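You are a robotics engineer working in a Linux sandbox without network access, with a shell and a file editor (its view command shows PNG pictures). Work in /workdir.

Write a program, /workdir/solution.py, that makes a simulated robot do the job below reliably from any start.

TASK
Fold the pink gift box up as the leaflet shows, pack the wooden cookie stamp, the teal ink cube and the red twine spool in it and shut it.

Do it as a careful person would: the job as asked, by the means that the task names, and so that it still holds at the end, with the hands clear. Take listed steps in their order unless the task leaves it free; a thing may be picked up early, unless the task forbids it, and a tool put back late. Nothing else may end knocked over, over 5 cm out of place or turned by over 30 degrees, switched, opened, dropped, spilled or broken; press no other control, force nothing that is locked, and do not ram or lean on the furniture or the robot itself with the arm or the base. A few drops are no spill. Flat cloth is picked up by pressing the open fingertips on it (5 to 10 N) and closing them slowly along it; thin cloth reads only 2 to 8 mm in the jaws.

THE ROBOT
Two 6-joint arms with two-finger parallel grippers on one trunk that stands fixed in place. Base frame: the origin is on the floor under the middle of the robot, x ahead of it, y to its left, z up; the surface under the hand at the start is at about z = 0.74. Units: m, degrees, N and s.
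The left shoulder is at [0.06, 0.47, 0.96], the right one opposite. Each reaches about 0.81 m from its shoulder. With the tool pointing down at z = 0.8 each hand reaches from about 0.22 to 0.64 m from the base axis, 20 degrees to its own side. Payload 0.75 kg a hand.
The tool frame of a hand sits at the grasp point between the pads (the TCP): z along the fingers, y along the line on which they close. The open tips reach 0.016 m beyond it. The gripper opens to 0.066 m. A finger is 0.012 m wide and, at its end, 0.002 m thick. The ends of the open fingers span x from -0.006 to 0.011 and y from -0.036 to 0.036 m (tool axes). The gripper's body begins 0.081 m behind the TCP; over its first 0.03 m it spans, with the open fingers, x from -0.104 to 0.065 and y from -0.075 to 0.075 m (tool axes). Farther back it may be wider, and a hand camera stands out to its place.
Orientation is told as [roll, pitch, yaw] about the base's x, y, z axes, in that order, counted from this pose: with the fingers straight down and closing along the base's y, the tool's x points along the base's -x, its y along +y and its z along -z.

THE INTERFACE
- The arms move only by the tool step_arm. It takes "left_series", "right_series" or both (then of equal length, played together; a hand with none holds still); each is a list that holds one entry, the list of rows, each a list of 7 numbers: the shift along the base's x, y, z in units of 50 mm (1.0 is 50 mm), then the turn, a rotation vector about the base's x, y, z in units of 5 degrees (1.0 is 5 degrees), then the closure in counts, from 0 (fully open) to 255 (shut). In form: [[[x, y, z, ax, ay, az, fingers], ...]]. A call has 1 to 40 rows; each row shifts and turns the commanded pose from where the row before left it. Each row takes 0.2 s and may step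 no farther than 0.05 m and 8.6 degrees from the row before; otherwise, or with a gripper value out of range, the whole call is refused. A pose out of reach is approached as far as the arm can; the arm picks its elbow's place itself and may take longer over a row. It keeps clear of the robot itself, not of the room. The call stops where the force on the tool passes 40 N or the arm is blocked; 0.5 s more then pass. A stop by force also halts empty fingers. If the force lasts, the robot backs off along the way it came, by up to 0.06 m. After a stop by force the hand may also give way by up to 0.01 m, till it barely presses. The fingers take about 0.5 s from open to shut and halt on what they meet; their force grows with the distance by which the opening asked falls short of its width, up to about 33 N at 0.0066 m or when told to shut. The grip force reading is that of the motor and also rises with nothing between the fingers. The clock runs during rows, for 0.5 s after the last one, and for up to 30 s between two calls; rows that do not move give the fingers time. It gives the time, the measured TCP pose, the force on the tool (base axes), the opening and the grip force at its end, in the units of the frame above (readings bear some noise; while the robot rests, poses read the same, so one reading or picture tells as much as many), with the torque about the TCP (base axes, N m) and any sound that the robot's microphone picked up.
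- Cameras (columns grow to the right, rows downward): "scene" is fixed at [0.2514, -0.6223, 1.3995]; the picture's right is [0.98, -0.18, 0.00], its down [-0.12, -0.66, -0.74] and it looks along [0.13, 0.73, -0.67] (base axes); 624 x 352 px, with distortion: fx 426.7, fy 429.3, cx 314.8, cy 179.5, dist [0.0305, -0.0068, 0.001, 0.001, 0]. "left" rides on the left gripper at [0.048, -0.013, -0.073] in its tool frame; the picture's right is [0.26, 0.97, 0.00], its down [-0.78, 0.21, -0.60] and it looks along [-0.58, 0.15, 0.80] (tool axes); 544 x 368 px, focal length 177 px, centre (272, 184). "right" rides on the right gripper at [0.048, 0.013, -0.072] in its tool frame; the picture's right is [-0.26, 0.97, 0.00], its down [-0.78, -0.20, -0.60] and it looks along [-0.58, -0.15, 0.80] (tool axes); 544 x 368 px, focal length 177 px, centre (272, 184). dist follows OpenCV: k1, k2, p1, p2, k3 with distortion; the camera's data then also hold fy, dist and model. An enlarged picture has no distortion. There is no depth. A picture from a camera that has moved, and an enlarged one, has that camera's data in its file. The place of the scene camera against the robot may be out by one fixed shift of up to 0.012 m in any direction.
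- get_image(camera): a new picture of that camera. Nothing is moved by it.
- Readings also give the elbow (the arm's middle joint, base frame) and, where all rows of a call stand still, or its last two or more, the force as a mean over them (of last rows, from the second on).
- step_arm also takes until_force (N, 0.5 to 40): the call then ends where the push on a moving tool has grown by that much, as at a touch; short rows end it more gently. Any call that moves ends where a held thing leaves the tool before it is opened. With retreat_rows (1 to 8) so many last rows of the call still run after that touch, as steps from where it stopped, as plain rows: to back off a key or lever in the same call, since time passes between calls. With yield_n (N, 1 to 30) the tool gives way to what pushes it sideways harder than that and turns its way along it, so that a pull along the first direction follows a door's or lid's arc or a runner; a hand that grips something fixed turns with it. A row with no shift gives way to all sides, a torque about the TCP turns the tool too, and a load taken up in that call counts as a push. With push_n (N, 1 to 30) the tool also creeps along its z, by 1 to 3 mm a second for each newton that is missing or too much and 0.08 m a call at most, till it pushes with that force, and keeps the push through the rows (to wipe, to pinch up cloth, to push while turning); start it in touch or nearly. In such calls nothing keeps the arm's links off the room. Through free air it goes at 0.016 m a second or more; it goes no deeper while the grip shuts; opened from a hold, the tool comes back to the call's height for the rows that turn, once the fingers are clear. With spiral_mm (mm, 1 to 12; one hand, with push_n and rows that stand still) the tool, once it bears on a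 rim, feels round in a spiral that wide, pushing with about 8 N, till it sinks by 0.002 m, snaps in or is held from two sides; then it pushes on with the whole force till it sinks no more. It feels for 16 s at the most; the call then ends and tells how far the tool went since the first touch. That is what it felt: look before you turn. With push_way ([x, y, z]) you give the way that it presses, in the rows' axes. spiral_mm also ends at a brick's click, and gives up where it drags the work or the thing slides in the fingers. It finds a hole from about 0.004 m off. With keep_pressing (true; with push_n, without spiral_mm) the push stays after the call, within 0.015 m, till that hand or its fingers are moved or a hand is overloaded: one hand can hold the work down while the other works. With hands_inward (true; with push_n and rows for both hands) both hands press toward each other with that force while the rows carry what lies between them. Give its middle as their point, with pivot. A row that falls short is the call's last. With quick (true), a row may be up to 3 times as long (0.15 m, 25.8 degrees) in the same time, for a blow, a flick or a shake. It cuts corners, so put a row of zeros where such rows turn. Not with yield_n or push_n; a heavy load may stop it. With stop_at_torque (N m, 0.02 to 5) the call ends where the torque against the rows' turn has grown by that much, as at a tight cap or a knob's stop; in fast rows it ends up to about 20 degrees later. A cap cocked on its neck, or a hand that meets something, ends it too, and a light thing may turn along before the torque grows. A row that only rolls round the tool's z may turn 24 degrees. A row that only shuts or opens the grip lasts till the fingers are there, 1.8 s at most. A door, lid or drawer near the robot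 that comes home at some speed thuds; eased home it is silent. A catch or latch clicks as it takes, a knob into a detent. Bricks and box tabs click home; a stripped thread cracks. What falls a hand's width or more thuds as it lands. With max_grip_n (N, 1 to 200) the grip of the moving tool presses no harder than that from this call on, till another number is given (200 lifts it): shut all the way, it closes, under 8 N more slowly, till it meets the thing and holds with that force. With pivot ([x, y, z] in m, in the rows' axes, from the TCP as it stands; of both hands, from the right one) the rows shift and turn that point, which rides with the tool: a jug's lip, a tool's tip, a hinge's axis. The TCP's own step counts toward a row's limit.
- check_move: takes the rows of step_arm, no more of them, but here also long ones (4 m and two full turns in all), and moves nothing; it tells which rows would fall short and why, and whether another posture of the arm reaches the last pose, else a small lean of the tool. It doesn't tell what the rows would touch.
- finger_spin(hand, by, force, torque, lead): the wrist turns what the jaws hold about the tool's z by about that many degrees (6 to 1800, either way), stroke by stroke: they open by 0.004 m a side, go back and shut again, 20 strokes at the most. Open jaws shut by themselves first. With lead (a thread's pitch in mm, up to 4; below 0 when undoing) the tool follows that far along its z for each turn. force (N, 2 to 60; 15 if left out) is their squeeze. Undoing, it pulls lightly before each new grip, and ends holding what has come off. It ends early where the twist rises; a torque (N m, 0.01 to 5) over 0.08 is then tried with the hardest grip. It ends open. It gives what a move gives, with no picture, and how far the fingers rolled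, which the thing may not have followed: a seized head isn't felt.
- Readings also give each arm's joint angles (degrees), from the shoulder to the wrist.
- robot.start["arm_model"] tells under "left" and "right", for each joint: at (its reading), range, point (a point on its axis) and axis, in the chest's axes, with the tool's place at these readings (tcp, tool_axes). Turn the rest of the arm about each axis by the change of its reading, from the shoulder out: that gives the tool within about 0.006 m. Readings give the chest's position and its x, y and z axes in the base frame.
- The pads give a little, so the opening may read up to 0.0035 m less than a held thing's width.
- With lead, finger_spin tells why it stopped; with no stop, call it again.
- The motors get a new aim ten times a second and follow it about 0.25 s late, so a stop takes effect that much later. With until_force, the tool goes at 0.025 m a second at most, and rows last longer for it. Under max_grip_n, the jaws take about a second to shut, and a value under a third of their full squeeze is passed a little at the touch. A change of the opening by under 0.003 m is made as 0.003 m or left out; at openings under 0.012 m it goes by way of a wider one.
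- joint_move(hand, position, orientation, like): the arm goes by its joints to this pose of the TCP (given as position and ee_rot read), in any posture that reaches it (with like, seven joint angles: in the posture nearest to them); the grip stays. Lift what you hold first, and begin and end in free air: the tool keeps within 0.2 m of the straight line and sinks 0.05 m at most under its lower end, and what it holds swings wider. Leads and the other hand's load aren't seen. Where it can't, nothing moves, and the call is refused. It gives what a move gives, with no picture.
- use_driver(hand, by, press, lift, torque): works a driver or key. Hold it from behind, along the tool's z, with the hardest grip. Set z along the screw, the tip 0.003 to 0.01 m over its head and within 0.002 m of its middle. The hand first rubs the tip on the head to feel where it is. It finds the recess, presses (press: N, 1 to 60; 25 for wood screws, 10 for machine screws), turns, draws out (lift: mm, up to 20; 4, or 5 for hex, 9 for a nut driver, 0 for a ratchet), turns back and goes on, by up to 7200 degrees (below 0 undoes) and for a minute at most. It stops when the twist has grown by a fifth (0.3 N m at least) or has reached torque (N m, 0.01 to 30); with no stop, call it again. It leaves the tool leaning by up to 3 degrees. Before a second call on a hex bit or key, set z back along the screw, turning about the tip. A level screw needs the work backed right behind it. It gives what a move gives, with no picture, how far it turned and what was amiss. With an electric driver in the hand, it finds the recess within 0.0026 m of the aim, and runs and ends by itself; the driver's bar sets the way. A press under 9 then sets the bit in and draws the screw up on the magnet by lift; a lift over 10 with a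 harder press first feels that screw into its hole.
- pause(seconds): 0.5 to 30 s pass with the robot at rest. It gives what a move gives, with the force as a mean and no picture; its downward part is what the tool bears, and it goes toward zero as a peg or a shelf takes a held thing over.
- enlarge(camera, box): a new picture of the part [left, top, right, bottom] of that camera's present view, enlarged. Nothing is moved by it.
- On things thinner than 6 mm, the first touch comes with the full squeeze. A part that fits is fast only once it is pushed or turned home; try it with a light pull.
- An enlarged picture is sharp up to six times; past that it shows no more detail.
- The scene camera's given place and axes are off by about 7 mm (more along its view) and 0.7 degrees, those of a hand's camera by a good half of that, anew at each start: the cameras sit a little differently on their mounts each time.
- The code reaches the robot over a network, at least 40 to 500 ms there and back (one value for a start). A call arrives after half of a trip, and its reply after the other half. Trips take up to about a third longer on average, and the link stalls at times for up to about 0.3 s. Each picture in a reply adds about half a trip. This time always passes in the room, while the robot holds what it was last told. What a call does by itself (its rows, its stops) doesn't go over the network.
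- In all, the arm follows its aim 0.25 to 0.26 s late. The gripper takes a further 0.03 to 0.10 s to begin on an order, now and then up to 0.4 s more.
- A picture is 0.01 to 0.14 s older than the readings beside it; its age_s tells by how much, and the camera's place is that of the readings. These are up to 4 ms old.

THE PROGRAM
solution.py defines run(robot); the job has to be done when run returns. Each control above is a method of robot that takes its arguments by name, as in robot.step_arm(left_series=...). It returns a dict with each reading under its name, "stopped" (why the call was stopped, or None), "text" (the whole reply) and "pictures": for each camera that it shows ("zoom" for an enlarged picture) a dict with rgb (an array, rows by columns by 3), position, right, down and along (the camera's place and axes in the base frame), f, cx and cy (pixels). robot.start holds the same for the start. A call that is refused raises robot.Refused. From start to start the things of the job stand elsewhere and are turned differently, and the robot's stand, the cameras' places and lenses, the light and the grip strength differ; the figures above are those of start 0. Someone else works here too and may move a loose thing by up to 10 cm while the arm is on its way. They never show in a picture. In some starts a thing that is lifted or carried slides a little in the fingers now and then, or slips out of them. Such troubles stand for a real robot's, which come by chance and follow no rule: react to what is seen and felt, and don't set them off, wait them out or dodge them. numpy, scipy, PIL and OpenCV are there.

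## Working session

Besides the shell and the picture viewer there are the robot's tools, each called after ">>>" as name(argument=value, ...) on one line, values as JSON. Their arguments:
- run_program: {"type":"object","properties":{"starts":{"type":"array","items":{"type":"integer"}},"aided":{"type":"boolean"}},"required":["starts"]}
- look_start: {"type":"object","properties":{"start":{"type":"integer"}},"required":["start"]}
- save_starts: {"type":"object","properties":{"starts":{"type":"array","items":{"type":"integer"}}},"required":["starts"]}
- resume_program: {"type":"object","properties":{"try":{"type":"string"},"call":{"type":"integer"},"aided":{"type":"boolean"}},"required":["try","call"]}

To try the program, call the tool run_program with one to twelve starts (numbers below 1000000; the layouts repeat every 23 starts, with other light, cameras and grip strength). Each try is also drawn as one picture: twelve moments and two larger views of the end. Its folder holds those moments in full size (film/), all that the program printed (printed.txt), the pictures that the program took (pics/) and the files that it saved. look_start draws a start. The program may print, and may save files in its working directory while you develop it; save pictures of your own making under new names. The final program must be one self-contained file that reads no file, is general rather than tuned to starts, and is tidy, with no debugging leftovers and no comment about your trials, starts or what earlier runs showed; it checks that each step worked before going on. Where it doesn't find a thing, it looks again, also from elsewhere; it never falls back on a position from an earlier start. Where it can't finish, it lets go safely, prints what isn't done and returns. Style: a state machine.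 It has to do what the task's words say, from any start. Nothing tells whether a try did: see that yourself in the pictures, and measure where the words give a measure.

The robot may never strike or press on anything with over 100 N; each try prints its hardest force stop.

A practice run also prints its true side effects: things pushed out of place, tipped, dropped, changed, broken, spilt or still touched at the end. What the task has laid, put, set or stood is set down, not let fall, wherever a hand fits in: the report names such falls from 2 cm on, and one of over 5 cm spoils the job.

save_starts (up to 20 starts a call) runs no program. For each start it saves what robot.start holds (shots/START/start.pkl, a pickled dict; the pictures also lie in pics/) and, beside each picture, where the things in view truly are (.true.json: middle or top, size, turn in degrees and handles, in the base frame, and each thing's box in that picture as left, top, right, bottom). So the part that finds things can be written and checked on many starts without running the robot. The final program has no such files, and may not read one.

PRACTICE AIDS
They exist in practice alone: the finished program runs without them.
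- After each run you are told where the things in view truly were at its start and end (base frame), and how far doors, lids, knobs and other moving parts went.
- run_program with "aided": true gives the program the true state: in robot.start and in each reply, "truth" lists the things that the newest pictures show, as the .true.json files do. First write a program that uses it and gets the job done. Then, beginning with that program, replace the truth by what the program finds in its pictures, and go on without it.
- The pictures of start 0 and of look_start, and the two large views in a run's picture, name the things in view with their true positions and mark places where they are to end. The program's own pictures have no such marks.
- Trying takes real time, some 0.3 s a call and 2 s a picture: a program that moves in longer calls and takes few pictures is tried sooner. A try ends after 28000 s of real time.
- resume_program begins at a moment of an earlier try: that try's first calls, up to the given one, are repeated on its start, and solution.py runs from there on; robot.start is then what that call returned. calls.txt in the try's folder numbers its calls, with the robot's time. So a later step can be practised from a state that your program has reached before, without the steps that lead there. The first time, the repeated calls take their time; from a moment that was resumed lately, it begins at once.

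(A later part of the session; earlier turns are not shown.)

```bash
cd /workdir; cat src/a_geometry.py src/b_arm.py src/c_blank.py
```

```text
import re
import time
from itertools import product
from typing import NamedTuple

import cv2
import numpy as np
from scipy.ndimage import map_coordinates
from scipy.spatial.distance import cdist
from scipy.spatial.transform import Rotation

MM = 0.001
TABLE = 0.74
CARD = 0.003
SIDES = ("left", "right")
X, Y, Z = np.eye(3)
DOWN = np.diag([-1.0, 1.0, -1.0])          # tool axes with the fingers straight down
TIP = np.array([0.0025, 0.0, 0.016])       # middle of the fingertips in the tool frame
OPEN_GAP = 0.066
STAND = (0.15, 0.83)                       # front edge and top of the plate that the arms stand on
GUARD = 0.022                              # the arms refuse to come nearer to it


def unit(v):
    v = np.asarray(v, float)
    return v / np.linalg.norm(v)


def cross(a, b):
    a, b = np.asarray(a, float), np.asarray(b, float)
    return a[..., [1, 2, 0]] * b[..., [2, 0, 1]] - a[..., [2, 0, 1]] * b[..., [1, 2, 0]]


def rotation(v):
    """Matrix of a rotation vector."""
    x, y, z = v
    angle = (x * x + y * y + z * z) ** 0.5
    if angle < 1e-12:
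        return np.eye(3)
    k = np.array([[0, -z, y], [z, 0, -x], [-y, x, 0]]) / angle
    return np.eye(3) + np.sin(angle) * k + (1 - np.cos(angle)) * k @ k


def turn(axis, degrees):
    return rotation(np.asarray(axis, float) * np.radians(degrees))


def rotvec(matrix):
    return Rotation.from_matrix(matrix).as_rotvec()


def frame(position=(0, 0, 0), axes=None):
    t = np.eye(4)
    t[:3, 3] = position
    if axes is not None:
        t[:3, :3] = axes
    return t


def apply(t, points):
    return np.asarray(points, float) @ t[:3, :3].T + t[:3, 3]


def inverse(t):
    return frame(-t[:3, :3].T @ t[:3, 3], t[:3, :3].T)


def blend(a, b, share):
    step = rotvec(b[:3, :3] @ a[:3, :3].T)
    return frame(a[:3, 3] + share * (b[:3, 3] - a[:3, 3]), rotation(share * step) @ a[:3, :3])


def apart(a, b):
    """Distance (m) and angle (degrees) between two frames."""
    cosine = (np.trace(a[:3, :3].T @ b[:3, :3]) - 1) / 2
    return np.linalg.norm(a[:3, 3] - b[:3, 3]), np.degrees(np.arccos(np.clip(cosine, -1, 1)))


def tool_axes(along, closing):
    """Tool axes with the fingers pointing along one direction and closing near another."""
    z = unit(along)
    y = unit(closing - np.dot(closing, z) * z)
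    return np.column_stack([cross(y, z), y, z])


def discomfort(margins):
    """Cost of margins that are ample at 1 and used up at 0."""
    return float((np.maximum(1 - np.array(margins), 0) ** 2).sum())


class Chain:
    """Kinematics of one arm, up to the middle of its fingertips."""

    JOINTS = [0, 1, 3, 4, 5, 6]

    def __init__(self, start, side):
        model = start["arm_model"][side]
        chest = np.array(start["chest position"])
        self.rest = np.radians(model["at"])[self.JOINTS]
        self.limits = np.radians(model["range"])[self.JOINTS]
        self.points = np.array(model["point"])[self.JOINTS] + chest
        self.axes = np.array([unit(model["axis"][j]) for j in self.JOINTS])
        axes = Rotation.from_matrix(np.array(model["tool_axes"]).T).as_matrix()
        self.tip = frame(np.array(model["tcp"]) + chest, axes) @ frame(TIP)
        self.upright = self.links(np.zeros(6))

    def links(self, q):
        """Tip frame, and each joint's point and axis."""
        r, t = np.eye(3), np.zeros(3)
        points, axes = np.empty((6, 3)), np.empty((6, 3))
        for j in range(6):
            points[j], axes[j] = r @ self.points[j] + t, r @ self.axes[j]
            r = r @ rotation(self.axes[j] * (q[j] - self.rest[j]))
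            t = points[j] - r @ self.points[j]
        return frame(t, r) @ self.tip, points, axes

    def forward(self, q):
        return self.links(q)[0]

    def jacobian(self, q):
        pose, points, axes = self.links(q)
        return pose, np.vstack([cross(axes, pose[:3, 3] - points).T, axes.T])

    def droop(self, q):
        """How far the arm's own weight pulls each joint past its command."""
        pose, points, axes = self.links(q)
        weights = [(1, 0.79, 0.3 * points[1] + 0.7 * points[2]), (2, 0.32, (points[2] + points[3]) / 2),
                   (3, 0.41, (points[3] + points[4]) / 2), (4, 0.12, points[4]),
                   (5, 0.6, apply(pose, [-0.015, 0, -0.115]))]
        torque = sum(cross(at - points, -9.81 * mass * Z) * (np.arange(6) <= last)[:, None]
                     for last, mass, at in weights)
        return (torque * axes).sum(1) * np.radians([0, 0.145, 0.19, 0.8, 0.8, 0])

    def solve(self, goal, q):
        """Joint angles nearest to q for a tip frame, and what is still missing (m)."""
        weights = np.array([1, 1, 1, 0.3, 0.3, 0.3])
        for _ in range(40):
            pose, jac = self.jacobian(q)
            miss = np.r_[goal[:3, 3] - pose[:3, 3], rotvec(goal[:3, :3] @ pose[:3, :3].T)] * weights
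            if np.abs(miss).max() < 5e-6:
                break
            jac = jac * weights[:, None]
            step = np.linalg.solve(jac.T @ jac + 1e-5 * np.eye(6), jac.T @ miss)
            q = np.clip(q + step * min(1, 0.4 / np.abs(step).max()), *self.limits.T)
        return q, np.linalg.norm(miss)

    def postures(self, poses):
        """Joint angles along some tip frames, and how badly the arm likes them (0 at best, 1 and more at a limit)."""
        poses = np.array(poses)
        tip, points, axes = self.upright
        upper, fore = points[2] - points[1], points[4] - points[2]
        a, b = np.linalg.norm(upper), np.linalg.norm(fore)
        reach = (poses @ np.r_[apply(inverse(tip), points[4]), 1])[:, :3] - points[1]
        d = np.linalg.norm(reach, axis=1)
        swing, slope = np.arctan2(reach[:, 1], reach[:, 0]), np.arccos(reach[:, 2] / d)
        shoulder = slope - np.arccos(np.clip((a * a + d * d - b * b) / (2 * a * d), -1, 1))
        forearm = slope + np.arccos(np.clip((b * b + d * d - a * a) / (2 * b * d), -1, 1))
        shoulder -= np.arctan2(upper[0], upper[2])
        wrist = Rotation.from_euler("ZY", np.c_[swing, forearm]).inv() * Rotation.from_matrix(
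            poses[:, :3, :3] @ tip[:3, :3].T)
        q = np.c_[swing, shoulder, forearm - shoulder, wrist.as_euler("ZYZ")]
        options = []
        for flip in (0, 1):
            option = q * [1, 1, 1, 1, 1 - 2 * flip, 1] + flip * np.pi * np.array([0, 0, 0, 1, 0, 1])
            rolls = np.unwrap(option[:, [3, 5]], axis=0)
            option[:, [3, 5]] = rolls - 2 * np.pi * np.round((rolls.max(0) + rolls.min(0)) / (4 * np.pi))
            option *= axes.sum(1).round()
            slack = np.degrees(np.minimum(option - self.limits[:, 0], self.limits[:, 1] - option)).min()
            whirl = np.degrees(np.abs(np.diff(option[:, 3]))).max(initial=0)
            ease = [(0.6 - d.max()) / 0.09, (d.min() - 0.17) / 0.08, slack / 15, 1.4 - whirl / 50,
                    0.3 + np.degrees(np.abs(option[:, 4])).min() / 30]
            options.append((discomfort(ease) + 0.01 * np.abs(option[:, 3]).mean(), option))
        return min(options, key=lambda pair: pair[0])


class Arm:
    """One arm: its calibration, its commanded pose and the play of its joints."""

    FRICTION = np.radians([0.2, 0.58, 0.45, 0.15, 0.1, 0.22])
    STIFFNESS = np.array([100, 390, 300, 60, 70, 20])

    def __init__(self, start, side):
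        self.side = side
        self.chain = Chain(start, side)
        self.offset = np.zeros(6)              # true joint angles less the readings
        self.mount = np.zeros(6)               # shift and turn of the camera on its mount
        self.read(start)
        self.command = frame(self.chain.forward(self.q - self.chain.droop(self.q))[:3, 3], DOWN)
        self.sag = np.zeros(6)                 # lead of the command that the model misses
        self.sense = np.zeros(6)               # which way each joint last went
        self.aim = self.q + self.offset
        self.strain = np.zeros(6)
        self.push = np.zeros(3)
        self.grip = 0
        self.astray = False                    # a stop has made the command uncertain

    def read(self, reply):
        angles = Rotation.from_euler("xyz", reply[self.side + "_ee_rot"], degrees=True)
        self.reading = frame(reply[self.side + "_position"], angles.as_matrix() @ DOWN) @ frame(TIP)
        coarse = np.radians(reply[self.side + "_joint angles"])[Chain.JOINTS]
        pose, jac = self.chain.jacobian(coarse)
        miss = self.reading[:3, 3] - pose[:3, 3]
        self.q = coarse + jac[:3].T @ np.linalg.solve(jac[:3] @ jac[:3].T + 1e-4 * np.eye(3), miss)
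        self.gap = reply[self.side + "_finger_gap"]
        self.force = np.array(reply[self.side + "_ft_force"])

    @property
    def rest_pose(self):
        return frame([0.3, 0.4 if self.side == "left" else -0.3, 0.98], DOWN)

    @property
    def pose(self):
        """Where the fingertips truly are."""
        return self.chain.forward(self.q + self.offset)

    @property
    def target(self):
        """Where the fingertips were last sent."""
        return self.chain.forward(self.aim)

    def row(self, aim, grip, push):
        """The step_arm row for these true joint angles, this closure and this force on the work."""
        strain = self.chain.jacobian(aim)[1][:3].T @ push / self.STIFFNESS
        moved = aim + strain - self.aim - self.strain
        self.sense = np.clip(self.sense + moved / np.radians(0.06), -1, 1)
        self.aim, self.strain, self.grip, self.push = aim, strain, grip, push
        lead = self.sag + strain + self.sense * self.FRICTION - self.chain.droop(aim)
        goal = self.chain.forward(aim - self.offset + lead)
        old, new = self.command @ frame(-TIP), goal @ frame(-TIP)
        self.command = goal
        shift = (new[:3, 3] - old[:3, 3]) / 0.05
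        spin = np.degrees(rotvec(new[:3, :3] @ old[:3, :3].T)) / 5
        return [float(v) for v in np.r_[shift, spin]] + [int(round(grip))]

    def learn_sag(self, share):
        """After a move through free air, take up what the joints still lack."""
        self.sag = np.clip(self.sag + share * (self.aim - self.offset - self.q), -0.015, 0.015)

    def restart(self, sunk):
        """After a stop the command is the pose of that moment, from which the arm has sunk by a share of its droop."""
        self.command = self.chain.forward(self.q - sunk * self.chain.droop(self.q))
        self.aim, self.astray = self.q + self.offset, True
        self.sense, self.strain, self.push = np.zeros(6), np.zeros(6), np.zeros(3)


def mirrored(half):
    return half + [(x, -y) for x, y in half[::-1] if y != 0]


HALF_OUTLINE = [
    (-111.8, 0), (-113.1, 5), (-116.8, 8.6), (-121.7, 9.8), (-121.7, 90), (-119.5, 90), (-118.2, 120),
    (-104, 145), (-66.3, 145), (-61.5, 140.5), (-61, 93), (-59.5, 95), (-59.8, 157.5), (-56, 157.5),
    (-53.3, 224), (-42.5, 224), (-40, 226.6), (-22, 226.6), (-19.5, 224), (19.5, 224), (22, 226.6),
    (40, 226.6), (42.5, 224), (53.3, 224), (56, 157.5), (59.8, 157.5), (59.5, 95), (61, 93),
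    (61.5, 140.5), (66.3, 145), (104, 145), (118.2, 120), (119.5, 92), (122, 90), (124.5, 84),
    (126.5, 93), (130, 100.8), (140.4, 113.6), (154.3, 125.3), (172.5, 137), (211, 137), (230, 84),
    (238, 84), (238, 78.7), (272, 78.7), (282, 77), (290, 71), (294, 63), (295, 55), (295, 0)]
OUTLINE = np.array(mirrored(HALF_OUTLINE)) * MM


def outline_samples(step=0.005):
    """Points along the flat blank's top edge, with their outward normals."""
    points, normals = [], []
    for a, b in zip(OUTLINE, np.roll(OUTLINE, -1, 0)):
        length = np.linalg.norm(b - a)
        in_slit = max(abs(abs(a[0]) - 0.0605), abs(abs(b[0]) - 0.0605)) < 0.002
        if length < step or in_slit:
            continue
        count = int(length / step)
        for share in (np.arange(count) + 0.5) / count:
            points.append([*(a + share * (b - a)), CARD])
            normals.append([(a - b)[1] / length, (b - a)[0] / length, 0])
    return np.array(points), np.array(normals)


EDGE_POINTS, EDGE_NORMALS = outline_samples()


def lying(x, y, yaw):
    """Frame of a thing that lies on the table."""
    return frame([x, y, TABLE], rotation([0, 0, yaw]))




def side_panels(side, s):
    """The panels on one side of the blank: parent, a point of the crease, outward heading, corners."""
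    ear = [(61, 90), (61.5, 140.5), (66.3, 145), (104, 145), (118.2, 120), (119.5, 90)]
    wing = [(124.5, 82.5), (126.5, 93), (130, 100.8), (140.4, 113.6), (154.3, 125.3), (172.5, 137),
            (211, 137), (230, 82.5)]
    panels = {
        "front ear": ("front", (-90, 90), [(-x, y) for x, y in ear]),
        "back ear": ("back", (90, 90), ear),
        "outer": ("base", (0, 93.3), [(-59.7, 93.3), (-59.7, 156.4), (59.7, 156.4), (59.7, 93.3)]),
        "top": (side + " outer", (0, 156.4), [(-56, 156.4), (-56, 163), (56, 163), (56, 156.4)]),
        "inner": (side + " top", (0, 163), [(-56, 163), (-53.3, 224), (53.3, 224), (56, 163)]),
        "wing": ("lid", (180, 82.5), wing)}
    return {f"{side} {name}": (parent, (x, s * y), 90 * s, [(u, s * v) for u, v in corners])
            for name, (parent, (x, y), corners) in panels.items()}


PANELS = {
    "base": (None, (0, 0), 0, mirrored([(-59, 93.3), (59, 93.3)])),
    "front": ("base", (-59, 0), 180, mirrored([(-121.7, 90), (-59, 90)])),
    "back": ("base", (59, 0), 0, mirrored([(59, 90), (122, 90)])),
    "lid": ("back", (122, 0), 0, mirrored([(122, 82.5), (237, 82.5)])),
    "tuck": ("lid", (237, 0), 0, mirrored([(237, 78.7)] + HALF_OUTLINE[-6:-1])),
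    **side_panels("left", 1), **side_panels("right", -1)}


def borders(corners):
    """Outward normals and distances of a convex panel's edges."""
    corners = np.array(corners) * MM
    normals = (np.roll(corners, -1, 0) - corners)[:, ::-1] * [1, -1]
    normals /= np.linalg.norm(normals, axis=1, keepdims=True)
    normals *= np.sign(((corners - corners.mean(0)) * normals).sum(1))[:, None]
    return normals, (corners * normals).sum(1)


BORDERS = {name: borders(panel[3]) for name, panel in PANELS.items()}


class Carton:
    """The box as far as it is folded: its place on the table and the angle of every crease."""

    def __init__(self, place, angles=None):
        self.place = np.array(place, float)
        self.angles = {name: 0.0 for name in PANELS} | (angles or {})
        self.frames = {}

    def bent(self, angles):
        return Carton(self.place, self.angles | angles)

    @property
    def base(self):
        return lying(*self.place)

    def crease(self, name):
        """Frame on a panel's crease, fixed to its parent: x outward, z to the inside of the fold."""
        parent, (x, y), heading, _ = PANELS[name]
        return self.panel(parent) @ frame([x * MM, y * MM, 0], turn(Z, heading))

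    def flap(self, name):
        """The crease's frame, turned with the panel."""
        return self.crease(name) @ frame(axes=turn(Y, -self.angles[name]))

    def panel(self, name):
        """Frame that takes a panel's points from the middle plane of the flat blank to their place."""
        parent, (x, y), heading, _ = PANELS[name]
        if parent is None:
            return self.base @ frame([0, 0, CARD / 2])
        if name not in self.frames:
            self.frames[name] = self.flap(name) @ inverse(frame([x * MM, y * MM, 0], turn(Z, heading)))
        return self.frames[name]

    def beside(self, name, points):
        """How far points lie beyond a panel's border, and how far to the inside of its middle plane."""
        local = apply(inverse(self.panel(name)), points)
        normals, distances = BORDERS[name]
        return (local[..., :2] @ normals.T - distances).max(-1), local[..., 2]
```

```bash
cd /workdir; cat src/e_motion.py src/d_vision.py
```

```text
class Trouble(Exception):
    """A step did not work."""


class Stance(NamedTuple):
    """Where a hand's fingertips are to be, its opening, and the force that it puts on the work."""
    pose: np.ndarray
    gap: float
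    push: np.ndarray = np.zeros(3)


class Course(list):
    """Stances in their order, with the stages that they make up as attributes."""

    def __init__(self, **stages):
        super().__init__(stance for stage in stages.values() for stance in stage)
        vars(self).update(stages)


def closure(gap):
    return 255 * (1 - np.clip(gap / OPEN_GAP, 0, 1))


def finger_size(depth):
    """Half the width, and the thickness, of a finger so many millimetres from its end."""
    return 6 + 24 * min(depth / 52, 1), 2 + 25 * min(depth / 52, 1)


def hand_balls():
    """Balls that fill a shut hand: centre in the tip frame, radius, and the way in which they open."""
    balls = []
    for depth, s, k in product((10, 20, 32, 46, 64, 84), (1, -1), (-1, 0, 1)):
        width, thickness = finger_size(depth)
        balls.append((k * (width - thickness / 2), s * thickness / 2, -depth, thickness / 2, s))
    balls += [(x, y, -114, 18, 0) for x, y in product((-15, 11), (-59, -30, 0, 30, 59))]
    balls += [(x, y, z, 16, 0) for x, y, z in product((-91, -65), (-10, 10), (-112, -135))]
    balls += [(47, y, -108, 17, 0) for y in (-14, 14)] + [(0, 0, z, 36, 0) for z in (-150, -185, -216)]
    return np.array(balls) * [MM, MM, MM, MM, 0.5]


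HAND_BALLS = hand_balls()
ARM_RADII = np.r_[HAND_BALLS[:, 3], [0.033] * 5]


def arm_balls(arm, q, gap):
    pose, joints, _ = arm.chain.links(q)
    forearm = joints[4] + np.linspace(0.15, 0.9, 5)[:, None] * (joints[2] - joints[4])
    return np.vstack([apply(pose, HAND_BALLS[:, :3] + gap * HAND_BALLS[:, 4:] * Y), forearm])


def room_left(centres, carton, touched=()):
    """Distance of points from the box's panels, but for those to be touched."""
    room = np.ones(centres.shape[:-1])
    for name in PANELS if carton else ():
        if name not in touched:
            beyond, height = carton.beside(name, centres)
            room = np.minimum(room, np.hypot(np.maximum(beyond, 0), height) - CARD / 2)
    return room


class Body:
    """Both arms and the cameras."""

    def __init__(self, robot):
        self.robot = robot
        self.arms = {side: Arm(robot.start, side) for side in SIDES}
        self.left, self.right = self.arms["left"], self.arms["right"]
        self.clicks = 0
        self.blocks = []                       # frames and half sizes of the things to keep clear of

    def call(self, name, **arguments):
        reply = getattr(self.robot, name)(**arguments)
        self.clicks += str(reply.get("heard")).count("click")
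        if "left_position" in reply:
            for arm in self.arms.values():
                arm.read(reply)
        return reply

    def look(self, camera):
        return View(self.call("get_image", camera=camera)["pictures"][camera], self.arms.get(camera))

    def trace(self, courses, speed):
        """Joint angles, closure and force for each row and arm, on straight lines through the stances."""
        paths = {arm: [] for arm in courses}
        last = {arm: Stance(arm.target, OPEN_GAP * (1 - arm.grip / 255), arm.push) for arm in courses}
        for stances in zip(*courses.values()):
            count = 1
            for arm, new in zip(courses, stances):
                distance, angle = apart(last[arm].pose, new.pose)
                count = max(count, distance / (0.2 * speed), angle / 6.5, abs(new.gap - last[arm].gap) / 0.022)
            count = int(np.ceil(count - 1e-6))
            for arm, new in zip(courses, stances):
                old, q = last[arm], paths[arm][-1][0] if paths[arm] else arm.aim
                for share in np.arange(1, count + 1) / count:
                    q, miss = arm.chain.solve(blend(old.pose, new.pose, share), q)
                    if miss > 0.002:
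                        raise Trouble(f"the {arm.side} hand does not reach {np.round(new.pose[:3, 3], 3)}")
                    gap, push = old.gap + share * (new.gap - old.gap), old.push + share * (new.push - old.push)
                    paths[arm].append((q, closure(gap), push))
                last[arm] = new
        return paths

    def play(self, paths, expect=None, **options):
        """Run joint paths, given by arm. An expected stop ends them and is told by True; a flap that leaves the
        fingers is passed over, and any other stop is trouble."""
        first, length = 0, max(len(path) for path in paths.values())
        while first < length:
            rows = range(first, min(first + 40, length))
            idle = {arm: (arm.aim, arm.push) for arm in self.arms.values() if arm not in paths}
            series = {arm.side + "_series": [[arm.row(*path[min(k, len(path) - 1)]) for k in rows]]
                      for arm, path in paths.items()}
            reply = self.call("step_arm", **series, **options)
            stopped, first = reply["stopped"], rows.stop
            if "out of reach" in reply["text"] and not stopped:
                for arm in paths:
                    arm.restart(1.0)
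                raise Trouble("a hand fell short of its way")
            if stopped:
                for arm in paths:
                    arm.restart(0.45)
                for arm, (aim, push) in idle.items():
                    arm.restart(1.0)
                    self.play({arm: [(aim, arm.grip, share * push) for share in (0.5, 1)]})
                if expect and expect in stopped:
                    return True
                if "left the tool" not in stopped:
                    raise Trouble("a hand was stopped on its way")
                first = rows.start + max(int(re.search(r"row (\d+)|$", stopped)[1] or 0) - 1, 1)
        return False

    def swing(self, arm, aim):
        """Go by the joints, which alone gets the wrist safely through its straight posture."""
        arm.row(aim, arm.grip, np.zeros(3))
        arm.astray = False
        goal = arm.command @ frame(-TIP)
        angles = Rotation.from_matrix(goal[:3, :3] @ DOWN).as_euler("xyz", degrees=True)
        self.call("joint_move", hand=arm.side, position=goal[:3, 3].tolist(), orientation=angles.tolist(),
                  like=np.insert(np.degrees(aim - arm.offset), 2, 0).tolist())

    def go(self, courses, speed, **options):
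        return self.play(self.trace(courses, speed), **options)

    def move(self, arm, poses, speed=0.1, gap=None, push=(0, 0, 0), **options):
        gap = OPEN_GAP * (1 - arm.grip / 255) if gap is None else gap
        return self.go({arm: [Stance(pose, gap, np.array(push, float)) for pose in poses]}, speed, **options)

    def follow(self, arm, stances, speed, lever=1.2, **options):
        """Go through stances at work that gives way together with the hand that holds it; gives how far it has."""
        holder = self.other(arm)
        origin, shift = holder.pose[:3, 3], np.eye(4)
        for stance in stances:
            self.go({arm: [stance._replace(pose=shift @ stance.pose)]}, speed, **options)
            shift = frame(lever * (holder.pose[:3, 3] - origin) * [1, 1, 0])
        return shift

    def other(self, arm):
        return self.left if arm is self.right else self.right

    def clearances(self, arm, path, gaps, carton, touched=()):
        """For each set of joint angles, the room around the arm; the fingertips may come down to the table."""
        other = self.other(arm)
        centres = np.array([arm_balls(arm, q, gap) for q, gap in zip(path, gaps)])
        between = cdist(centres.reshape(-1, 3), arm_balls(other, other.aim, other.gap)) - ARM_RADII
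        between = between.min(1).reshape(len(path), -1) - 0.012
        over_table = np.where(ARM_RADII > 0.01, centres[..., 2] - TABLE, 1)
        as_read = np.array([arm_balls(arm, q - arm.offset, OPEN_GAP) for q in path])
        stand = np.maximum(as_read[..., 0] - STAND[0], as_read[..., 2] - STAND[1]) - GUARD
        blocks = [(np.abs(apply(inverse(place), centres)) - half).max(-1) for place, half in self.blocks]
        rooms = [room_left(centres, carton, touched), between, over_table, stand, *blocks]
        return (np.minimum.reduce(rooms) - ARM_RADII).min(1)

    def choose(self, arm, courses, carton, touched=(), still=None):
        """Of some courses, the one that leaves the arm most at ease, and its first joint angles.
        The box lies still for so many stances."""
        rated = sorted(((*arm.chain.postures([s.pose for s in course]), course) for course in courses),
                       key=lambda entry: entry[0])
        best = (np.inf, None, None)
        for cost, path, course in rated:
            if cost >= best[0]:
                break
            room = self.clearances(arm, path, [s.gap for s in course], carton, touched)[:still].min()
            best = min(best, (cost + discomfort([room / 0.01]), path[0], course), key=lambda entry: entry[0])
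        self.cost = best[0]
        return best[2], arm.chain.solve(best[2][0].pose, best[1])[0]

    def route(self, arm, goal, gap, carton):
        """Joint angles, one set a row, of a way through free air to the goal's joint angles."""
        def lifted(q, height):
            here = arm.chain.forward(q)
            return arm.chain.solve(frame(height * Z) @ here @ frame([0, 0, -height / 3]), q)[0]

        def rows(corners):
            path = [corners[0]]
            for a, b in zip(corners, corners[1:]):
                frames = [arm.chain.forward(a + s * (b - a)) for s in np.linspace(0, 1, 7)]
                distance, angle = 6 * np.max([apart(*pair) for pair in zip(frames, frames[1:])], 0)
                count = int(np.ceil(max(distance / 0.035, angle / 7, np.degrees(np.abs(b - a).max()) / 10)))
                path += [a + (b - a) * (k + 1) / count for k in range(count)]
            return path

        rest = arm.chain.postures([arm.rest_pose])[1][0]
        heights = sorted(product((0, 0.06, 0.14), repeat=2), key=sum)
        best = (-1, None)
        for via, (first, last) in product(([], [rest]), heights):
            path = rows([arm.aim, lifted(arm.aim, first), *via, lifted(goal, last), goal]) + [goal]
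            room = self.clearances(arm, path, [gap] * len(path), carton)
            above = [apply(arm.chain.forward(q), [0, 0, 0])[2] - TABLE for q in path]
            room = np.minimum(room, above)
            best = max(best, (room.min() - min(0.015, room[0], room[-1]), path), key=lambda pair: pair[0])
            if best[0] > -0.002:
                break
        return best[1][1:]

    def travel(self, arm, courses, carton, touched=(), still=None):
        """Go through free air to the beginning of the best of some courses, and give that course."""
        course, goal = self.choose(arm, courses, carton, touched, still)
        if apart(arm.chain.forward(goal), course[0].pose)[0] > 0.002:
            raise Trouble(f"the {arm.side} hand does not reach {np.round(course[0].pose[:3, 3], 3)}")
        path = self.route(arm, goal, max(course[0].gap, arm.gap), carton)
        straight = [k for k, q in enumerate(path) if abs(q[4]) < np.radians(14)]
        rows = [(q, closure(course[0].gap), np.zeros(3)) for q in path]
        if arm.astray and not straight:
            straight = [len(path) - 1]
        if straight:
            beyond = min(straight[-1] + 1, len(path) - 1)
            self.play({arm: rows[:straight[0]]})
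            self.swing(arm, path[beyond])
            rows = rows[beyond:]
        self.play({arm: rows})
        return course

    def park(self, arm, carton):
        self.travel(arm, [[Stance(arm.rest_pose, OPEN_GAP)]], carton)

    def press(self, arm, force, rows=3):
        """Bear on whatever the fingertips touch with this force."""
        shares = np.arange(1, rows + 1) / rows
        return self.play({arm: [(arm.aim, arm.grip, arm.push + s * (force - arm.push)) for s in shares]})

    def squeeze(self, arm, gap, rows=4, **options):
        """Open or shut the fingers where the hand is."""
        return self.play({arm: [(arm.aim, closure(gap), arm.push)] * rows}, **options)

    def settle(self, arm, within=0.0008, tries=3):
        """In free air, close in on the last target."""
        for _ in range(tries):
            if not within < apart(arm.pose, arm.target)[0] < 0.02:
                break
            lack = arm.aim - arm.offset - arm.q
            arm.learn_sag(0.7)
            arm.sense = np.where(np.abs(lack) > np.radians(0.12), np.sign(lack), arm.sense)
            self.play({arm: [(arm.aim, arm.grip, arm.push)] * 2})


class View:
    """A picture with its camera; a hand's view keeps the arm's reading for later correction."""

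    def __init__(self, picture, arm=None):
        self.rgb = picture["rgb"].astype(np.float32)
        self.focal = np.array([picture["f"], picture.get("fy", picture["f"])])
        self.centre = np.array([picture["cx"], picture["cy"]]) - 0.5
        self.dist = picture.get("dist", np.zeros(5))
        axes = np.column_stack([picture["right"], picture["down"], picture["along"]])
        self.given = frame(picture["position"], Rotation.from_matrix(axes).as_matrix())
        self.pose = self.given
        self.arm = arm
        if arm:
            self.q, self.gap = arm.q.copy(), arm.gap
            self.seat = inverse(arm.chain.forward(self.q)) @ self.given
            self.pose = self.corrected(arm.offset, arm.mount)

    def corrected(self, offset, mount):
        seat = frame(self.seat[:3, 3] + mount[:3], rotation(mount[3:]) @ self.seat[:3, :3])
        return self.arm.chain.forward(self.q + offset) @ seat

    def project(self, points, pose=None):
        """Pixels and depths of points in the base frame."""
        pose = self.pose if pose is None else pose
        local = (points - pose[:3, 3]) @ pose[:3, :3]
        flat = local[..., :2] / np.maximum(local[..., 2:], 1e-3)
        r2 = np.minimum((flat ** 2).sum(-1, keepdims=True), 2.0)
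        flat = flat * (1 + self.dist[0] * r2 + self.dist[1] * r2 ** 2)
        return self.centre + self.focal * flat, local[..., 2]

    def sample(self, image, pixels):
        return map_coordinates(image, [pixels[..., 1], pixels[..., 0]], order=1, cval=np.nan)


def find_outline(view, pose, box, reach):
    """Where the flat blank's edge shows within reach pixels of where it is expected."""
    points, normals = apply(box, EDGE_POINTS), EDGE_NORMALS @ box[:3, :3].T
    pixels, depth = view.project(points, pose)
    along = view.project(points + 1e-4 * cross(Z, normals), pose)[0] - pixels
    out = np.column_stack([along[:, 1], -along[:, 0]])
    out /= np.linalg.norm(out, axis=1, keepdims=True) + 1e-12
    out *= np.sign(((view.project(points + 1e-4 * normals, pose)[0] - pixels) * out).sum(1))[:, None]
    steps = np.arange(-reach - 3, reach + 3.01, 0.5)
    line = pixels[:, None] + out[:, None] * steps[:, None]
    pink = view.sample(view.rgb[..., 0] - view.rgb[..., 1], line)
    red = view.sample(view.rgb[..., 0], line)
    at = np.nan_to_num(pink[:, 4:-8] - pink[:, 8:-4]).argmax(1) + 6
    rows = np.arange(len(points))[:, None]
    window = pink[rows, at[:, None] + np.arange(-5, 6)]
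    inner, outer = window[:, :1], window[:, -1:]
    shift = steps[at] + (np.clip((window - outer) / (inner - outer + 1e-6), -0.1, 1.1).sum(1) - 5.5) / 2
    lit = np.minimum(red[rows[:, 0], at + 6], red[rows[:, 0], at - 5]) > 0.6 * np.nanmax(red, initial=1) * 0.8
    good = (depth > 0.02) & ((inner - outer)[:, 0] > 20) & lit & np.isfinite(shift)
    return np.flatnonzero(good), (pixels + out * shift[:, None])[good], out[good]


def robust_fit(residuals, start, spread, scale, rounds=6, prior=None):
    """Gauss-Newton with outlier weights and a prior of the given spread."""
    x = np.array(start, float)
    prior = x.copy() if prior is None else prior
    for _ in range(rounds):
        miss = residuals(x)
        jac = np.column_stack([(residuals(x + 1e-5 * e) - miss) / 1e-5 for e in np.eye(len(x))])
        weight = 1 / (1 + (miss / scale) ** 2) / scale ** 2
        normal = jac.T @ (jac * weight[:, None]) + np.diag(1 / spread ** 2)
        x -= np.linalg.solve(normal, jac.T @ (weight * miss) + (x - prior) / spread ** 2)
    return x


def lock_on(view, box):
    """Edge matches of one view, found by letting its camera drift toward the blank."""
    x = np.zeros(6)

    def pose(x):
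        return frame(view.pose[:3, 3] + x[:3], rotation(x[3:]) @ view.pose[:3, :3])

    for reach in (24, 14, 7, 3):
        index, pixels, out = find_outline(view, pose(x), box, reach)
        if len(index) < 25:
            return None
        points = apply(box, EDGE_POINTS[index])

        def misses(x):
            return ((view.project(points, pose(x))[0] - pixels) * out).sum(1)

        x = robust_fit(misses, x, np.r_[[0.004] * 3, [0.03] * 3], max(0.5, reach / 4), 4, np.zeros(6))
    return (index, pixels, out) if np.median(np.abs(misses(x))) < 0.5 else None


def calibrate(arms, views, place):
    """Fit joint offsets, camera mounts and the blank's place to views of the flat blank."""
    found = [(view, lock_on(view, lying(*place))) for view in views]
    found = [(view, match) for view, match in found if match]
    slot = {arm.side: 3 + 13 * k for k, arm in enumerate(arms)}
    x = np.concatenate([place] + [np.r_[arm.offset, arm.mount, 0] for arm in arms])
    prior = np.r_[place, np.zeros(13 * len(arms))]
    per_arm = np.r_[np.radians([0.5, 0.5, 0.5, 2, 2, 2]), [0.004] * 3, np.radians([0.4] * 3), 0.5]
    spread = np.concatenate([[0.05, 0.05, 0.2]] + [per_arm] * len(arms))

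    def misses(x):
        box, parts = lying(*x[:3]), []
        for view, (index, pixels, out) in found:
            own = x[slot[view.arm.side]:]
            seen = view.project(apply(box, EDGE_POINTS[index]), view.corrected(own[:6], own[6:12]))[0]
            parts.append(((seen - pixels) * out).sum(1) + own[12])
        return np.concatenate(parts)

    for scale in (8, 2, 0.8):
        x = robust_fit(misses, x, spread, scale, 3, prior)
    for arm in arms:
        own = x[slot[arm.side]:]
        arm.aim = arm.aim + own[:6] - arm.offset
        arm.offset, arm.mount = own[:6].copy(), own[6:12].copy()
    return x[:3], np.median(np.abs(misses(x))), [view for view, _ in found]
```

```bash
cd /workdir; cat dev/dv.py dev/dry.py dev/errs.py dev/at.py dev/parts.py dev/show.py
```

```text
"""Development harness: loads the source parts, logs calls."""
import glob, pickle, sys, os
for _f in sorted(glob.glob('/workdir/src/[a-x]_*.py')): exec(compile(open(_f).read(),_f,'exec'))
from lab import montage
np.set_printoptions(precision=2,suppress=True,linewidth=200)
SHORT=lambda n:n.replace('pink gift box ','').replace('pink gift box','box').replace('left ','L').replace('right ','R').replace(' wall','').replace(' ','_')
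class Logged:
    def __init__(s,robot): s.r=robot; s.start=robot.start; s.Refused=robot.Refused; s.log=[('start',{},robot.start)]; s.T={}; s.n=0; s.note(robot.start)
    def note(s,r):
        s.seen={SHORT(t['name']):t for t in r.get('truth',[])}; s.T.update(s.seen)
    def __getattr__(s,name):
        def f(**kw):
            r=getattr(s.r,name)(**kw); s.log.append((name,kw,r)); s.n+=1; s.note(r)
            if r.get('stopped'): print('  [%d]'%s.n,r['stopped'].split(';')[0].replace('stopped in ','')[:90])
            if 'out of reach' in r.get('text',''): print('  [%d] REACH'%s.n,r['text'].split('out of reach')[1].split('(')[1].split('\n')[0][:80])
            for k in r:
                if 'sound' in k or 'hear' in k or 'mic' in k: print('  [%d] SOUND'%s.n,k,r[k])
            return r
        return f
    def angles(s): return ' '.join('%s=%.1f'%(n,t['now']) for n,t in s.seen.items() if 'now' in t and abs(t['now'])>.25)+(' | box %s yaw %.0f tilt %s'%(s.seen['box']['centre'],s.seen['box']['yaw']+90,s.seen['box']['tilt']) if 'box' in s.seen else '')
    def save(s): pickle.dump(s.log,open('log.pkl','wb'))
def zoom_at(B,sc,P,size):
    v=View(sc); (u,w_),d=v.project(np.array(P,float)); w=size*v.focal[0]/d/2; h=w*352/624
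    u=np.clip(u,w,624-w); w_=np.clip(w_,h,352-h)
    return B.call('enlarge',camera='scene',box=[float(x) for x in(u-w,w_-h,u+w,w_+h)])['pictures']['zoom']
def pics(run,sel=None):
    log=pickle.load(open(run+'/log.pkl','rb'))
    return [p['rgb'] for l in log[1:] for k,p in l[2].get('pictures',{}).items() if sel is None or k in sel]
def lastrun(): return sorted(glob.glob('/workdir/runs/*'))[-1]
os.makedirs('/workdir/ckpt',exist_ok=True)
def checkpoint(name,R,B,**extra):
    pickle.dump((B.arms,extra,R.n,R.T),open('/workdir/ckpt/%s.pkl'%name,'wb')); print('CKPT',name,os.path.basename(os.getcwd()),R.n)
def tray_block(t): return (lying(*t['centre'][:2],np.radians(t['yaw'])),np.array([.05,.125,.024]))
def restore(name,robot):
    R=Logged(robot); arms,extra,R.n,T=pickle.load(open('/workdir/ckpt/%s.pkl'%name,'rb')); R.T={**T,**R.T}
    B=Body.__new__(Body); B.clicks=0; B.robot=R; B.arms=arms; B.left,B.right=arms['left'],arms['right']
    for a in arms.values():
        a.chain.upright=a.chain.links(np.zeros(6))
        if not hasattr(a,'astray'): a.astray=True
        if not hasattr(a,'strain'): a.strain=np.zeros(6); a.push=np.zeros(3)
    B.blocks=[tray_block(R.T['narrow_kit_tray'])] if 'narrow_kit_tray' in R.T else []
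    return R,B,extra
def hand(box,p,az,tilt,roll=0):
    """tip at p (mm, box frame, z from table); body leans toward azimuth az by tilt; roll 0: closing line in the lean plane."""
    return box@frame(np.array(p,float)*MM,turn(Z,az)@turn(Y,tilt)@turn(Z,roll-90)@DOWN)
def finger(T,gap,which=1):
    """pose such that the finger at tool y=which*gap/2 has its inner tip edge at T."""
    return T@frame([0,-which*gap/2,0])
def rel(box,arm): return apply(inverse(box),arm.pose[:3,3])*1e3
def cal_quick(R,B):
    b=R.T['box']; place=np.array([*b['centre'][:2],np.radians(b['yaw']+90)]); box=lying(*place); views=[]
    B.move(B.left,[frame([.33,.35,.95],DOWN)],.2)
    for arm,sg in((B.right,-1),(B.left,1)):
        E=[]
        for (x,y,z,yaw,tx,ty) in [(0,60,180,-45,0,0),(0,90,130,-90,10,0),(30,100,110,-20,-30,0),(60,120,150,-120,-20,10),(-10,60,100,30,-20,0),(50,150,90,-70,-45,0),(0,80,120,10,0,-25),(80,60,140,-60,-15,25)]:
            if sg<0: y+=20; tx-=12
            T=box@frame(np.array([x,sg*y,z])*MM,turn(X,sg*tx)@turn(Y,ty)@turn(Z,sg*yaw)@DOWN)
            try: B.move(arm,[T],.15)
            except Trouble as e: continue
            B.call('pause',seconds=.5); views.append(B.look(arm.side)); E.append((arm.pose-arm.target)[:3,3])
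        arm.command[:3,3]+=np.mean(E,0); print('err',np.mean(E,0)*1e3,np.std(E,0)*1e3)
        B.move(arm,[frame([.35,sg*.3,.95],DOWN)],.2)
    place,med,used=calibrate([B.left,B.right],views,place); print(place*[1e3,1e3,57.3],med,len(used))
    return place
def true_box(R,place0,b0):
    b=R.T['box']; 
    if 'Lfront_ear' in R.seen and 0: pass
    return lying(place0[0]+b['centre'][0]-b0['centre'][0],place0[1]+b['centre'][1]-b0['centre'][1],place0[2]+np.radians(b['yaw']-b0['yaw']))
CENTRES={'front':(-90.3,0),'back':(90.6,0),'lid':(179.3,0),'tuck':(265.5,0),'base':(0,0)}
for _s,_k in(('left',1),('right',-1)):
    for _n,_c in {'front ear':(-89.1,116.2),'back ear':(89.1,116.2),'outer':(0,124.9),'top':(0,159.8),'inner':(0,194.1),'wing':(180,106)}.items(): CENTRES[_s+' '+_n]=(_c[0],_k*_c[1])
def tname(n): return {'tuck':'tuck_flap','base':'box'}.get(n) or n.replace('left ','L').replace('right ','R').replace('wing','lid_wing').replace('top','wall_top').replace(' ','_')
def truth(R,gauge=None):
    ang={n:R.T[tname(n)]['now'] for n in PANELS if n!='base' and tname(n) in R.T}
    b=R.seen.get('box',R.T['box']); c=Carton([0,0,0],ang); names=[n for n in PANELS if tname(n) in R.seen and all(p is None or tname(p) in R.seen for p in chain_of(n))]
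    if len(names)<3: x=np.r_[b['centre'][:2],np.radians(b['yaw']+90)]
    else:
        A=np.array([apply(c.panel(n),np.r_[CENTRES[n],0]*MM)[:2] for n in names]); W=np.array([R.seen[tname(n)]['centre'][:2] for n in names])
        a,w=A-A.mean(0),W-W.mean(0); yaw=np.arctan2((a[:,0]*w[:,1]-a[:,1]*w[:,0]).sum(),(a*w).sum())
        x=np.r_[W.mean(0)-rotation([0,0,yaw])[:2,:2]@A.mean(0),yaw]
    if gauge is not None:
        x=np.r_[apply(gauge,[x[0],x[1],0])[:2],x[2]+np.arctan2(gauge[1,0],gauge[0,0])]
    return Carton(x,ang)
def chain_of(n):
    p=PANELS[n][0]
    return [] if p in(None,'base') else [p]+chain_of(p)
def gauge_of(R,place): return lying(*place)@inverse(truth(R).base)
def brief(R):
    c=truth(R); b=R.seen.get('box',{})
    return ' '.join('%s=%.0f'%(n,t['now']) for n,t in R.seen.items() if 'now' in t and abs(t['now'])>1.5)+' |%.0f %.0f %.1f'%tuple(c.place*[1e3,1e3,57.3])+(' tilt%d'%b['tilt'] if b.get('tilt') else '')
ABBR={'front':'F','back':'B','lid':'lid','tuck':'tuck'}
for _s in('left','right'):
    for _n,_a in{'front ear':'fe','back ear':'be','outer':'o','top':'t','inner':'i','wing':'w'}.items(): ABBR[_s+' '+_n]=_s[0].upper()+_a
class Eye:
    """see(tag): pictures from some cameras, prints the merged truth, gives the true carton"""
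    def __init__(s,R,B,G): s.R,s.B,s.G=R,B,G; s.last={}
    def __call__(s,tag='',cams=('scene',),full=False):
        seen={}
        for c in cams: s.B.look(c); seen.update(s.R.seen)
        ex=getattr(s,'expect',None)
        if ex:
            for n,a in ex.angles.items():
                if n!='base' and tname(n) not in seen and tname(n) in s.R.T: s.R.T[tname(n)]=dict(s.R.T[tname(n)],now=a)
        s.expect=None; s.R.seen=seen; c=truth(s.R,s.G); b=seen.get('box',{}); out=[]
        for n,a in c.angles.items():
            if n in ABBR and tname(n) in seen and (full and abs(a)>1.5 or abs(a-s.last.get(n,0))>1.5): out.append('%s=%.0f'%(ABBR[n],a)); s.last[n]=a
        print('[%d]'%s.R.n,tag,' '.join(out),'|%.0f %.0f %.1f'%tuple(c.place*[1e3,1e3,57.3]),'tilt%d'%b['tilt'] if b.get('tilt') else '')
        return c
ALL=('scene','left','right')
import copy
_body_call=Body.call
def _snap_call(self,name,**kw):
    r=_body_call(self,name,**kw); R=self.robot
    if isinstance(R,Logged): R.__dict__.setdefault('states',{})[R.n]=pickle.dumps((self.arms,R.T))
    return r
Body.call=_snap_call
def _save(s):
    pickle.dump(s.log,open('log.pkl','wb')); pickle.dump((s.__dict__.get('states',{}),s.__dict__.get('E',{})),open('states.pkl','wb'))
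Logged.save=_save
def resume(run,n,robot):
    """state after call n of a run; R.E = extras dict that is saved with every run"""
    states,E=pickle.load(open(glob.glob('/workdir/runs/%03d_*'%run)[0]+'/states.pkl','rb')); arms,T=pickle.loads(states[n])
    pickle.dump((arms,E,n,T),open('/workdir/ckpt/_tmp.pkl','wb')); R,B,E=restore('_tmp',robot); R.E=E
    return R,B,E

_choose=Body.choose
def why(B,arm,course,carton,touched=()):
    """posture cost and the tightest places of a course"""
    cost,P=arm.chain.postures([s.pose for s in course]); o=B.other(arm)
    C=np.array([arm_balls(arm,q,s.gap) for q,s in zip(P,course)]); rooms={}
    for n in PANELS if carton else ():
        if n not in touched:
            b,h=carton.beside(n,C); rooms[n]=np.hypot(np.maximum(b,0),h)-CARD/2
    rooms['other']=(cdist(C.reshape(-1,3),arm_balls(o,o.aim,o.gap))-ARM_RADII).min(1).reshape(len(P),-1)-.012
    rooms['table']=np.where(ARM_RADII>.01,C[...,2]-TABLE,1)
    A=np.array([arm_balls(arm,q-arm.offset,OPEN_GAP) for q in P]); rooms['stand']=np.maximum(A[...,0]-STAND[0],A[...,2]-STAND[1])-GUARD
    for k,(p,h) in enumerate(B.blocks): rooms['block%d'%k]=(np.abs(apply(inverse(p),C))-h).max(-1)
    def part(j): return 'fing%d'%-(HAND_BALLS[j,2]*1e3) if j<36 else 'rail' if j<46 else 'd405' if j<54 else 'cam' if j<56 else 'body' if j<59 else 'arm'
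    out=[]
    for n,r in rooms.items():
        r=r-ARM_RADII; i,j=np.unravel_index(r.argmin(),r.shape); out.append((r.min(),'%s/%s@%d:%.0f'%(n,part(j),i,r.min()*1e3)))
    d=[np.linalg.norm(np.subtract(*arm.chain.links(x)[1][[4,1]])) for x in P]
    slack=np.degrees(np.minimum(P-arm.chain.limits[:,0],arm.chain.limits[:,1]-P)).min()
    return 'post %.2f (d%.2f pitch%.0f slack%.0f) '%(cost,max(d),np.degrees(np.abs(P[:,4])).min(),slack)+' '.join(t for r,t in sorted(out)[:3] if r<.012)
def _loud_choose(self,arm,courses,carton,touched=(),still=None):
    r=_choose(self,arm,courses,carton,touched,still)
    if self.cost>.6 and isinstance(self.robot,Logged): print('  cost %.1f'%self.cost,arm.side,list(touched)[:1],why(self,arm,r[0],carton,touched))
    return r
Body.choose=_loud_choose
def trace_steps(R,B,G,arm,stances,names,ref,speed=.04):
    """one call per stance; prints angles, box place, tip in the ref frame (mm), lag and force"""
    for k,st in enumerate(stances):
        B.go({arm:[st]},speed); c=truth(R,G); I=inverse(ref)
        print(k,' '.join('%s=%.0f'%(ABBR[n],R.seen[tname(n)]['now']) for n in names if tname(n) in R.seen),'|%.0f %.0f %.0f'%tuple(c.place*[1e3,1e3,57.3]),
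              'tip',np.round(apply(I,arm.pose[:3,3])*1e3).astype(int),'lag',np.round(I[:3,:3]@(arm.pose-arm.target)[:3,3]*1e3).astype(int),'F',np.round(I[:3,:3]@arm.force).astype(int),'g%.0f'%(arm.gap*1e3))

def real(robot): return type(robot).__name__!='Fake'
"""Dry run of solution.py against a kinematic stand-in (perfect tracking, no physics), to catch crashes and reach errors."""
import sys,pickle,copy,time; sys.path.insert(0,'/workdir/dev')
import dv,os
from dv import *
os.chdir('/workdir/tmp')
class Fake:
    class Refused(Exception): pass
    start=pickle.load(open('/workdir/shots/16/start.pkl','rb'))
    def __getattr__(s,name):
        def f(**kw):
            for k in('left_series','right_series'):
                if k in kw:
                    r=np.array(kw[k][0]); assert len(r)<=40
                    a,b=np.linalg.norm(r[:,:3],axis=1).max(),np.linalg.norm(r[:,3:6],axis=1).max()*5
                    if a>1 or b>8.6: print('!! ROW TOO LONG',a,b)
                    s.rows+=len(r)
            c=kw.get('camera','scene')
            return {'left_gripper_force':0,'right_gripper_force':0,'text':'','stopped':None,'pictures':{c:s.start['pictures'][c],'zoom':s.start['pictures'][c]}}
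        return f
    rows=0
_call=Body.call
def call(self,name,**kw):
    r=_call(self,name,**kw)
    for a in self.arms.values():
        a.q=a.aim-a.offset; a.gap=min(.066,max(.003,.066*(1-a.grip/255))) if not (kw.get("max_grip_n",99)<10 or getattr(a,"soft",0) and a.grip==255 and "max_grip_n" not in kw) else .062
        if 'max_grip_n' in kw: a.soft=kw['max_grip_n']<10
    return r
Body.call=call
def _see(s,tag='',*a,**k):
    c=truth(s.R,s.G); c=getattr(s,'expect',None) or c
    return c
Eye.__call__=_see; Logged.save=lambda s:None
dv.checkpoint=lambda *a,**k:None
import runpy; t=time.time(); F=Fake(); runpy.run_path('/workdir/solution.py')['run'](F); print('dry ok %.1fs rows %d'%(time.time()-t,F.rows))
"""errs.py run side first last: tracking error, force and push after each motion of that arm."""
import sys; sys.path.insert(0,'/workdir/dev')
from dv import *
a=sys.argv[1:]; d=glob.glob('/workdir/runs/%03d_*'%int(a[0]))[0]; S,E=pickle.load(open(d+'/states.pkl','rb')); log=pickle.load(open(d+'/log.pkl','rb')); n0=min(S)-1; last=None
for n in range(int(a[2]),int(a[3])+1):
    name,kw,r=log[n-n0]; A=pickle.loads(S[n])[0][a[1]]; e=(A.pose-A.target)[:3,3]*1e3
    if a[1]+'_series' in kw or kw.get('hand')==a[1] or last is None or np.abs(e-last).max()>2 or r.get('stopped'):
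        print(n,name[:5],''.join(k[0]+str(len(v[0])) for k,v in kw.items() if 'series' in k),'err',np.round(e).astype(int),'F',np.round(A.force).astype(int),'push',np.round(A.push).astype(int),'g%.1f'%(A.gap*1e3),'STOP' if r.get('stopped') else ''); last=e
"""at.py run side calls...: force and tracking error after some calls."""
import sys; sys.path.insert(0,'/workdir/dev')
from dv import *
a=sys.argv[1:]; d=glob.glob('/workdir/runs/%03d_*'%int(a[0]))[0]; S,E=pickle.load(open(d+'/states.pkl','rb')); log=pickle.load(open(d+'/log.pkl','rb')); n0=min(S)-1
for n in map(int,a[2:]):
    arms,T=pickle.loads(S[n]); A=arms[a[1]]; r=log[n-n0][2]
    print(n,log[n-n0][0],'err',(A.pose-A.target)[:3,3]*1e3,'F',A.force,'T',r.get(a[1]+'_wrist_torque'),'gap %.1f'%(A.gap*1e3),' '.join('%s=%.1f'%(SHORT(t['name']),t['now']) for t in r.get('truth',[]) if abs(t.get('now',0))>1.5))
"""parts.py run name,name calls...: true centres (mm over table) of some parts after some calls."""
import sys; sys.path.insert(0,'/workdir/dev')
from dv import *
a=sys.argv[1:]; d=glob.glob('/workdir/runs/%03d_*'%int(a[0]))[0]; S,E=pickle.load(open(d+'/states.pkl','rb')); log=pickle.load(open(d+'/log.pkl','rb')); n0=min(S)-1
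for n in map(int,a[2:]):
    r=log[n-n0][2]; T={SHORT(t['name']):t for t in r.get('truth',[])}; arms,_=pickle.loads(S[n])
    print(n,log[n-n0][0],' '.join('%s:z%.0f,%s'%(k,(T[k]['centre'][2]-.74)*1e3,T[k].get('now',T[k].get('tilt'))) for k in a[1].split(',') if k in T),'Lz%.0f'%((arms['left'].pose[2,3]-.74)*1e3),'Rerr',np.round((arms['right'].pose-arms['right'].target)[:3,3]*1e3,1),'%.1f'%apart(arms['right'].pose,arms['right'].target)[1])
import sys; sys.path.insert(0,'/workdir/dev')
from dv import *
# usage: show.py cams idx cols scale [run]
a=sys.argv[1:]; run=a[4] if len(a)>4 else lastrun()
ims=pics(run,a[0].split(',')); print(len(ims),'pictures')
if len(a)>1 and a[1]!='all': ims=[ims[int(i)] for i in a[1].split(',')] if ':' not in a[1] else eval('ims[%s]'%a[1])
montage([(255*(i/255)**.75).astype(np.uint8) for i in ims],int(a[2]) if len(a)>2 else 3,'/workdir/tmp/a.png',float(a[3]) if len(a)>3 else .7)
```

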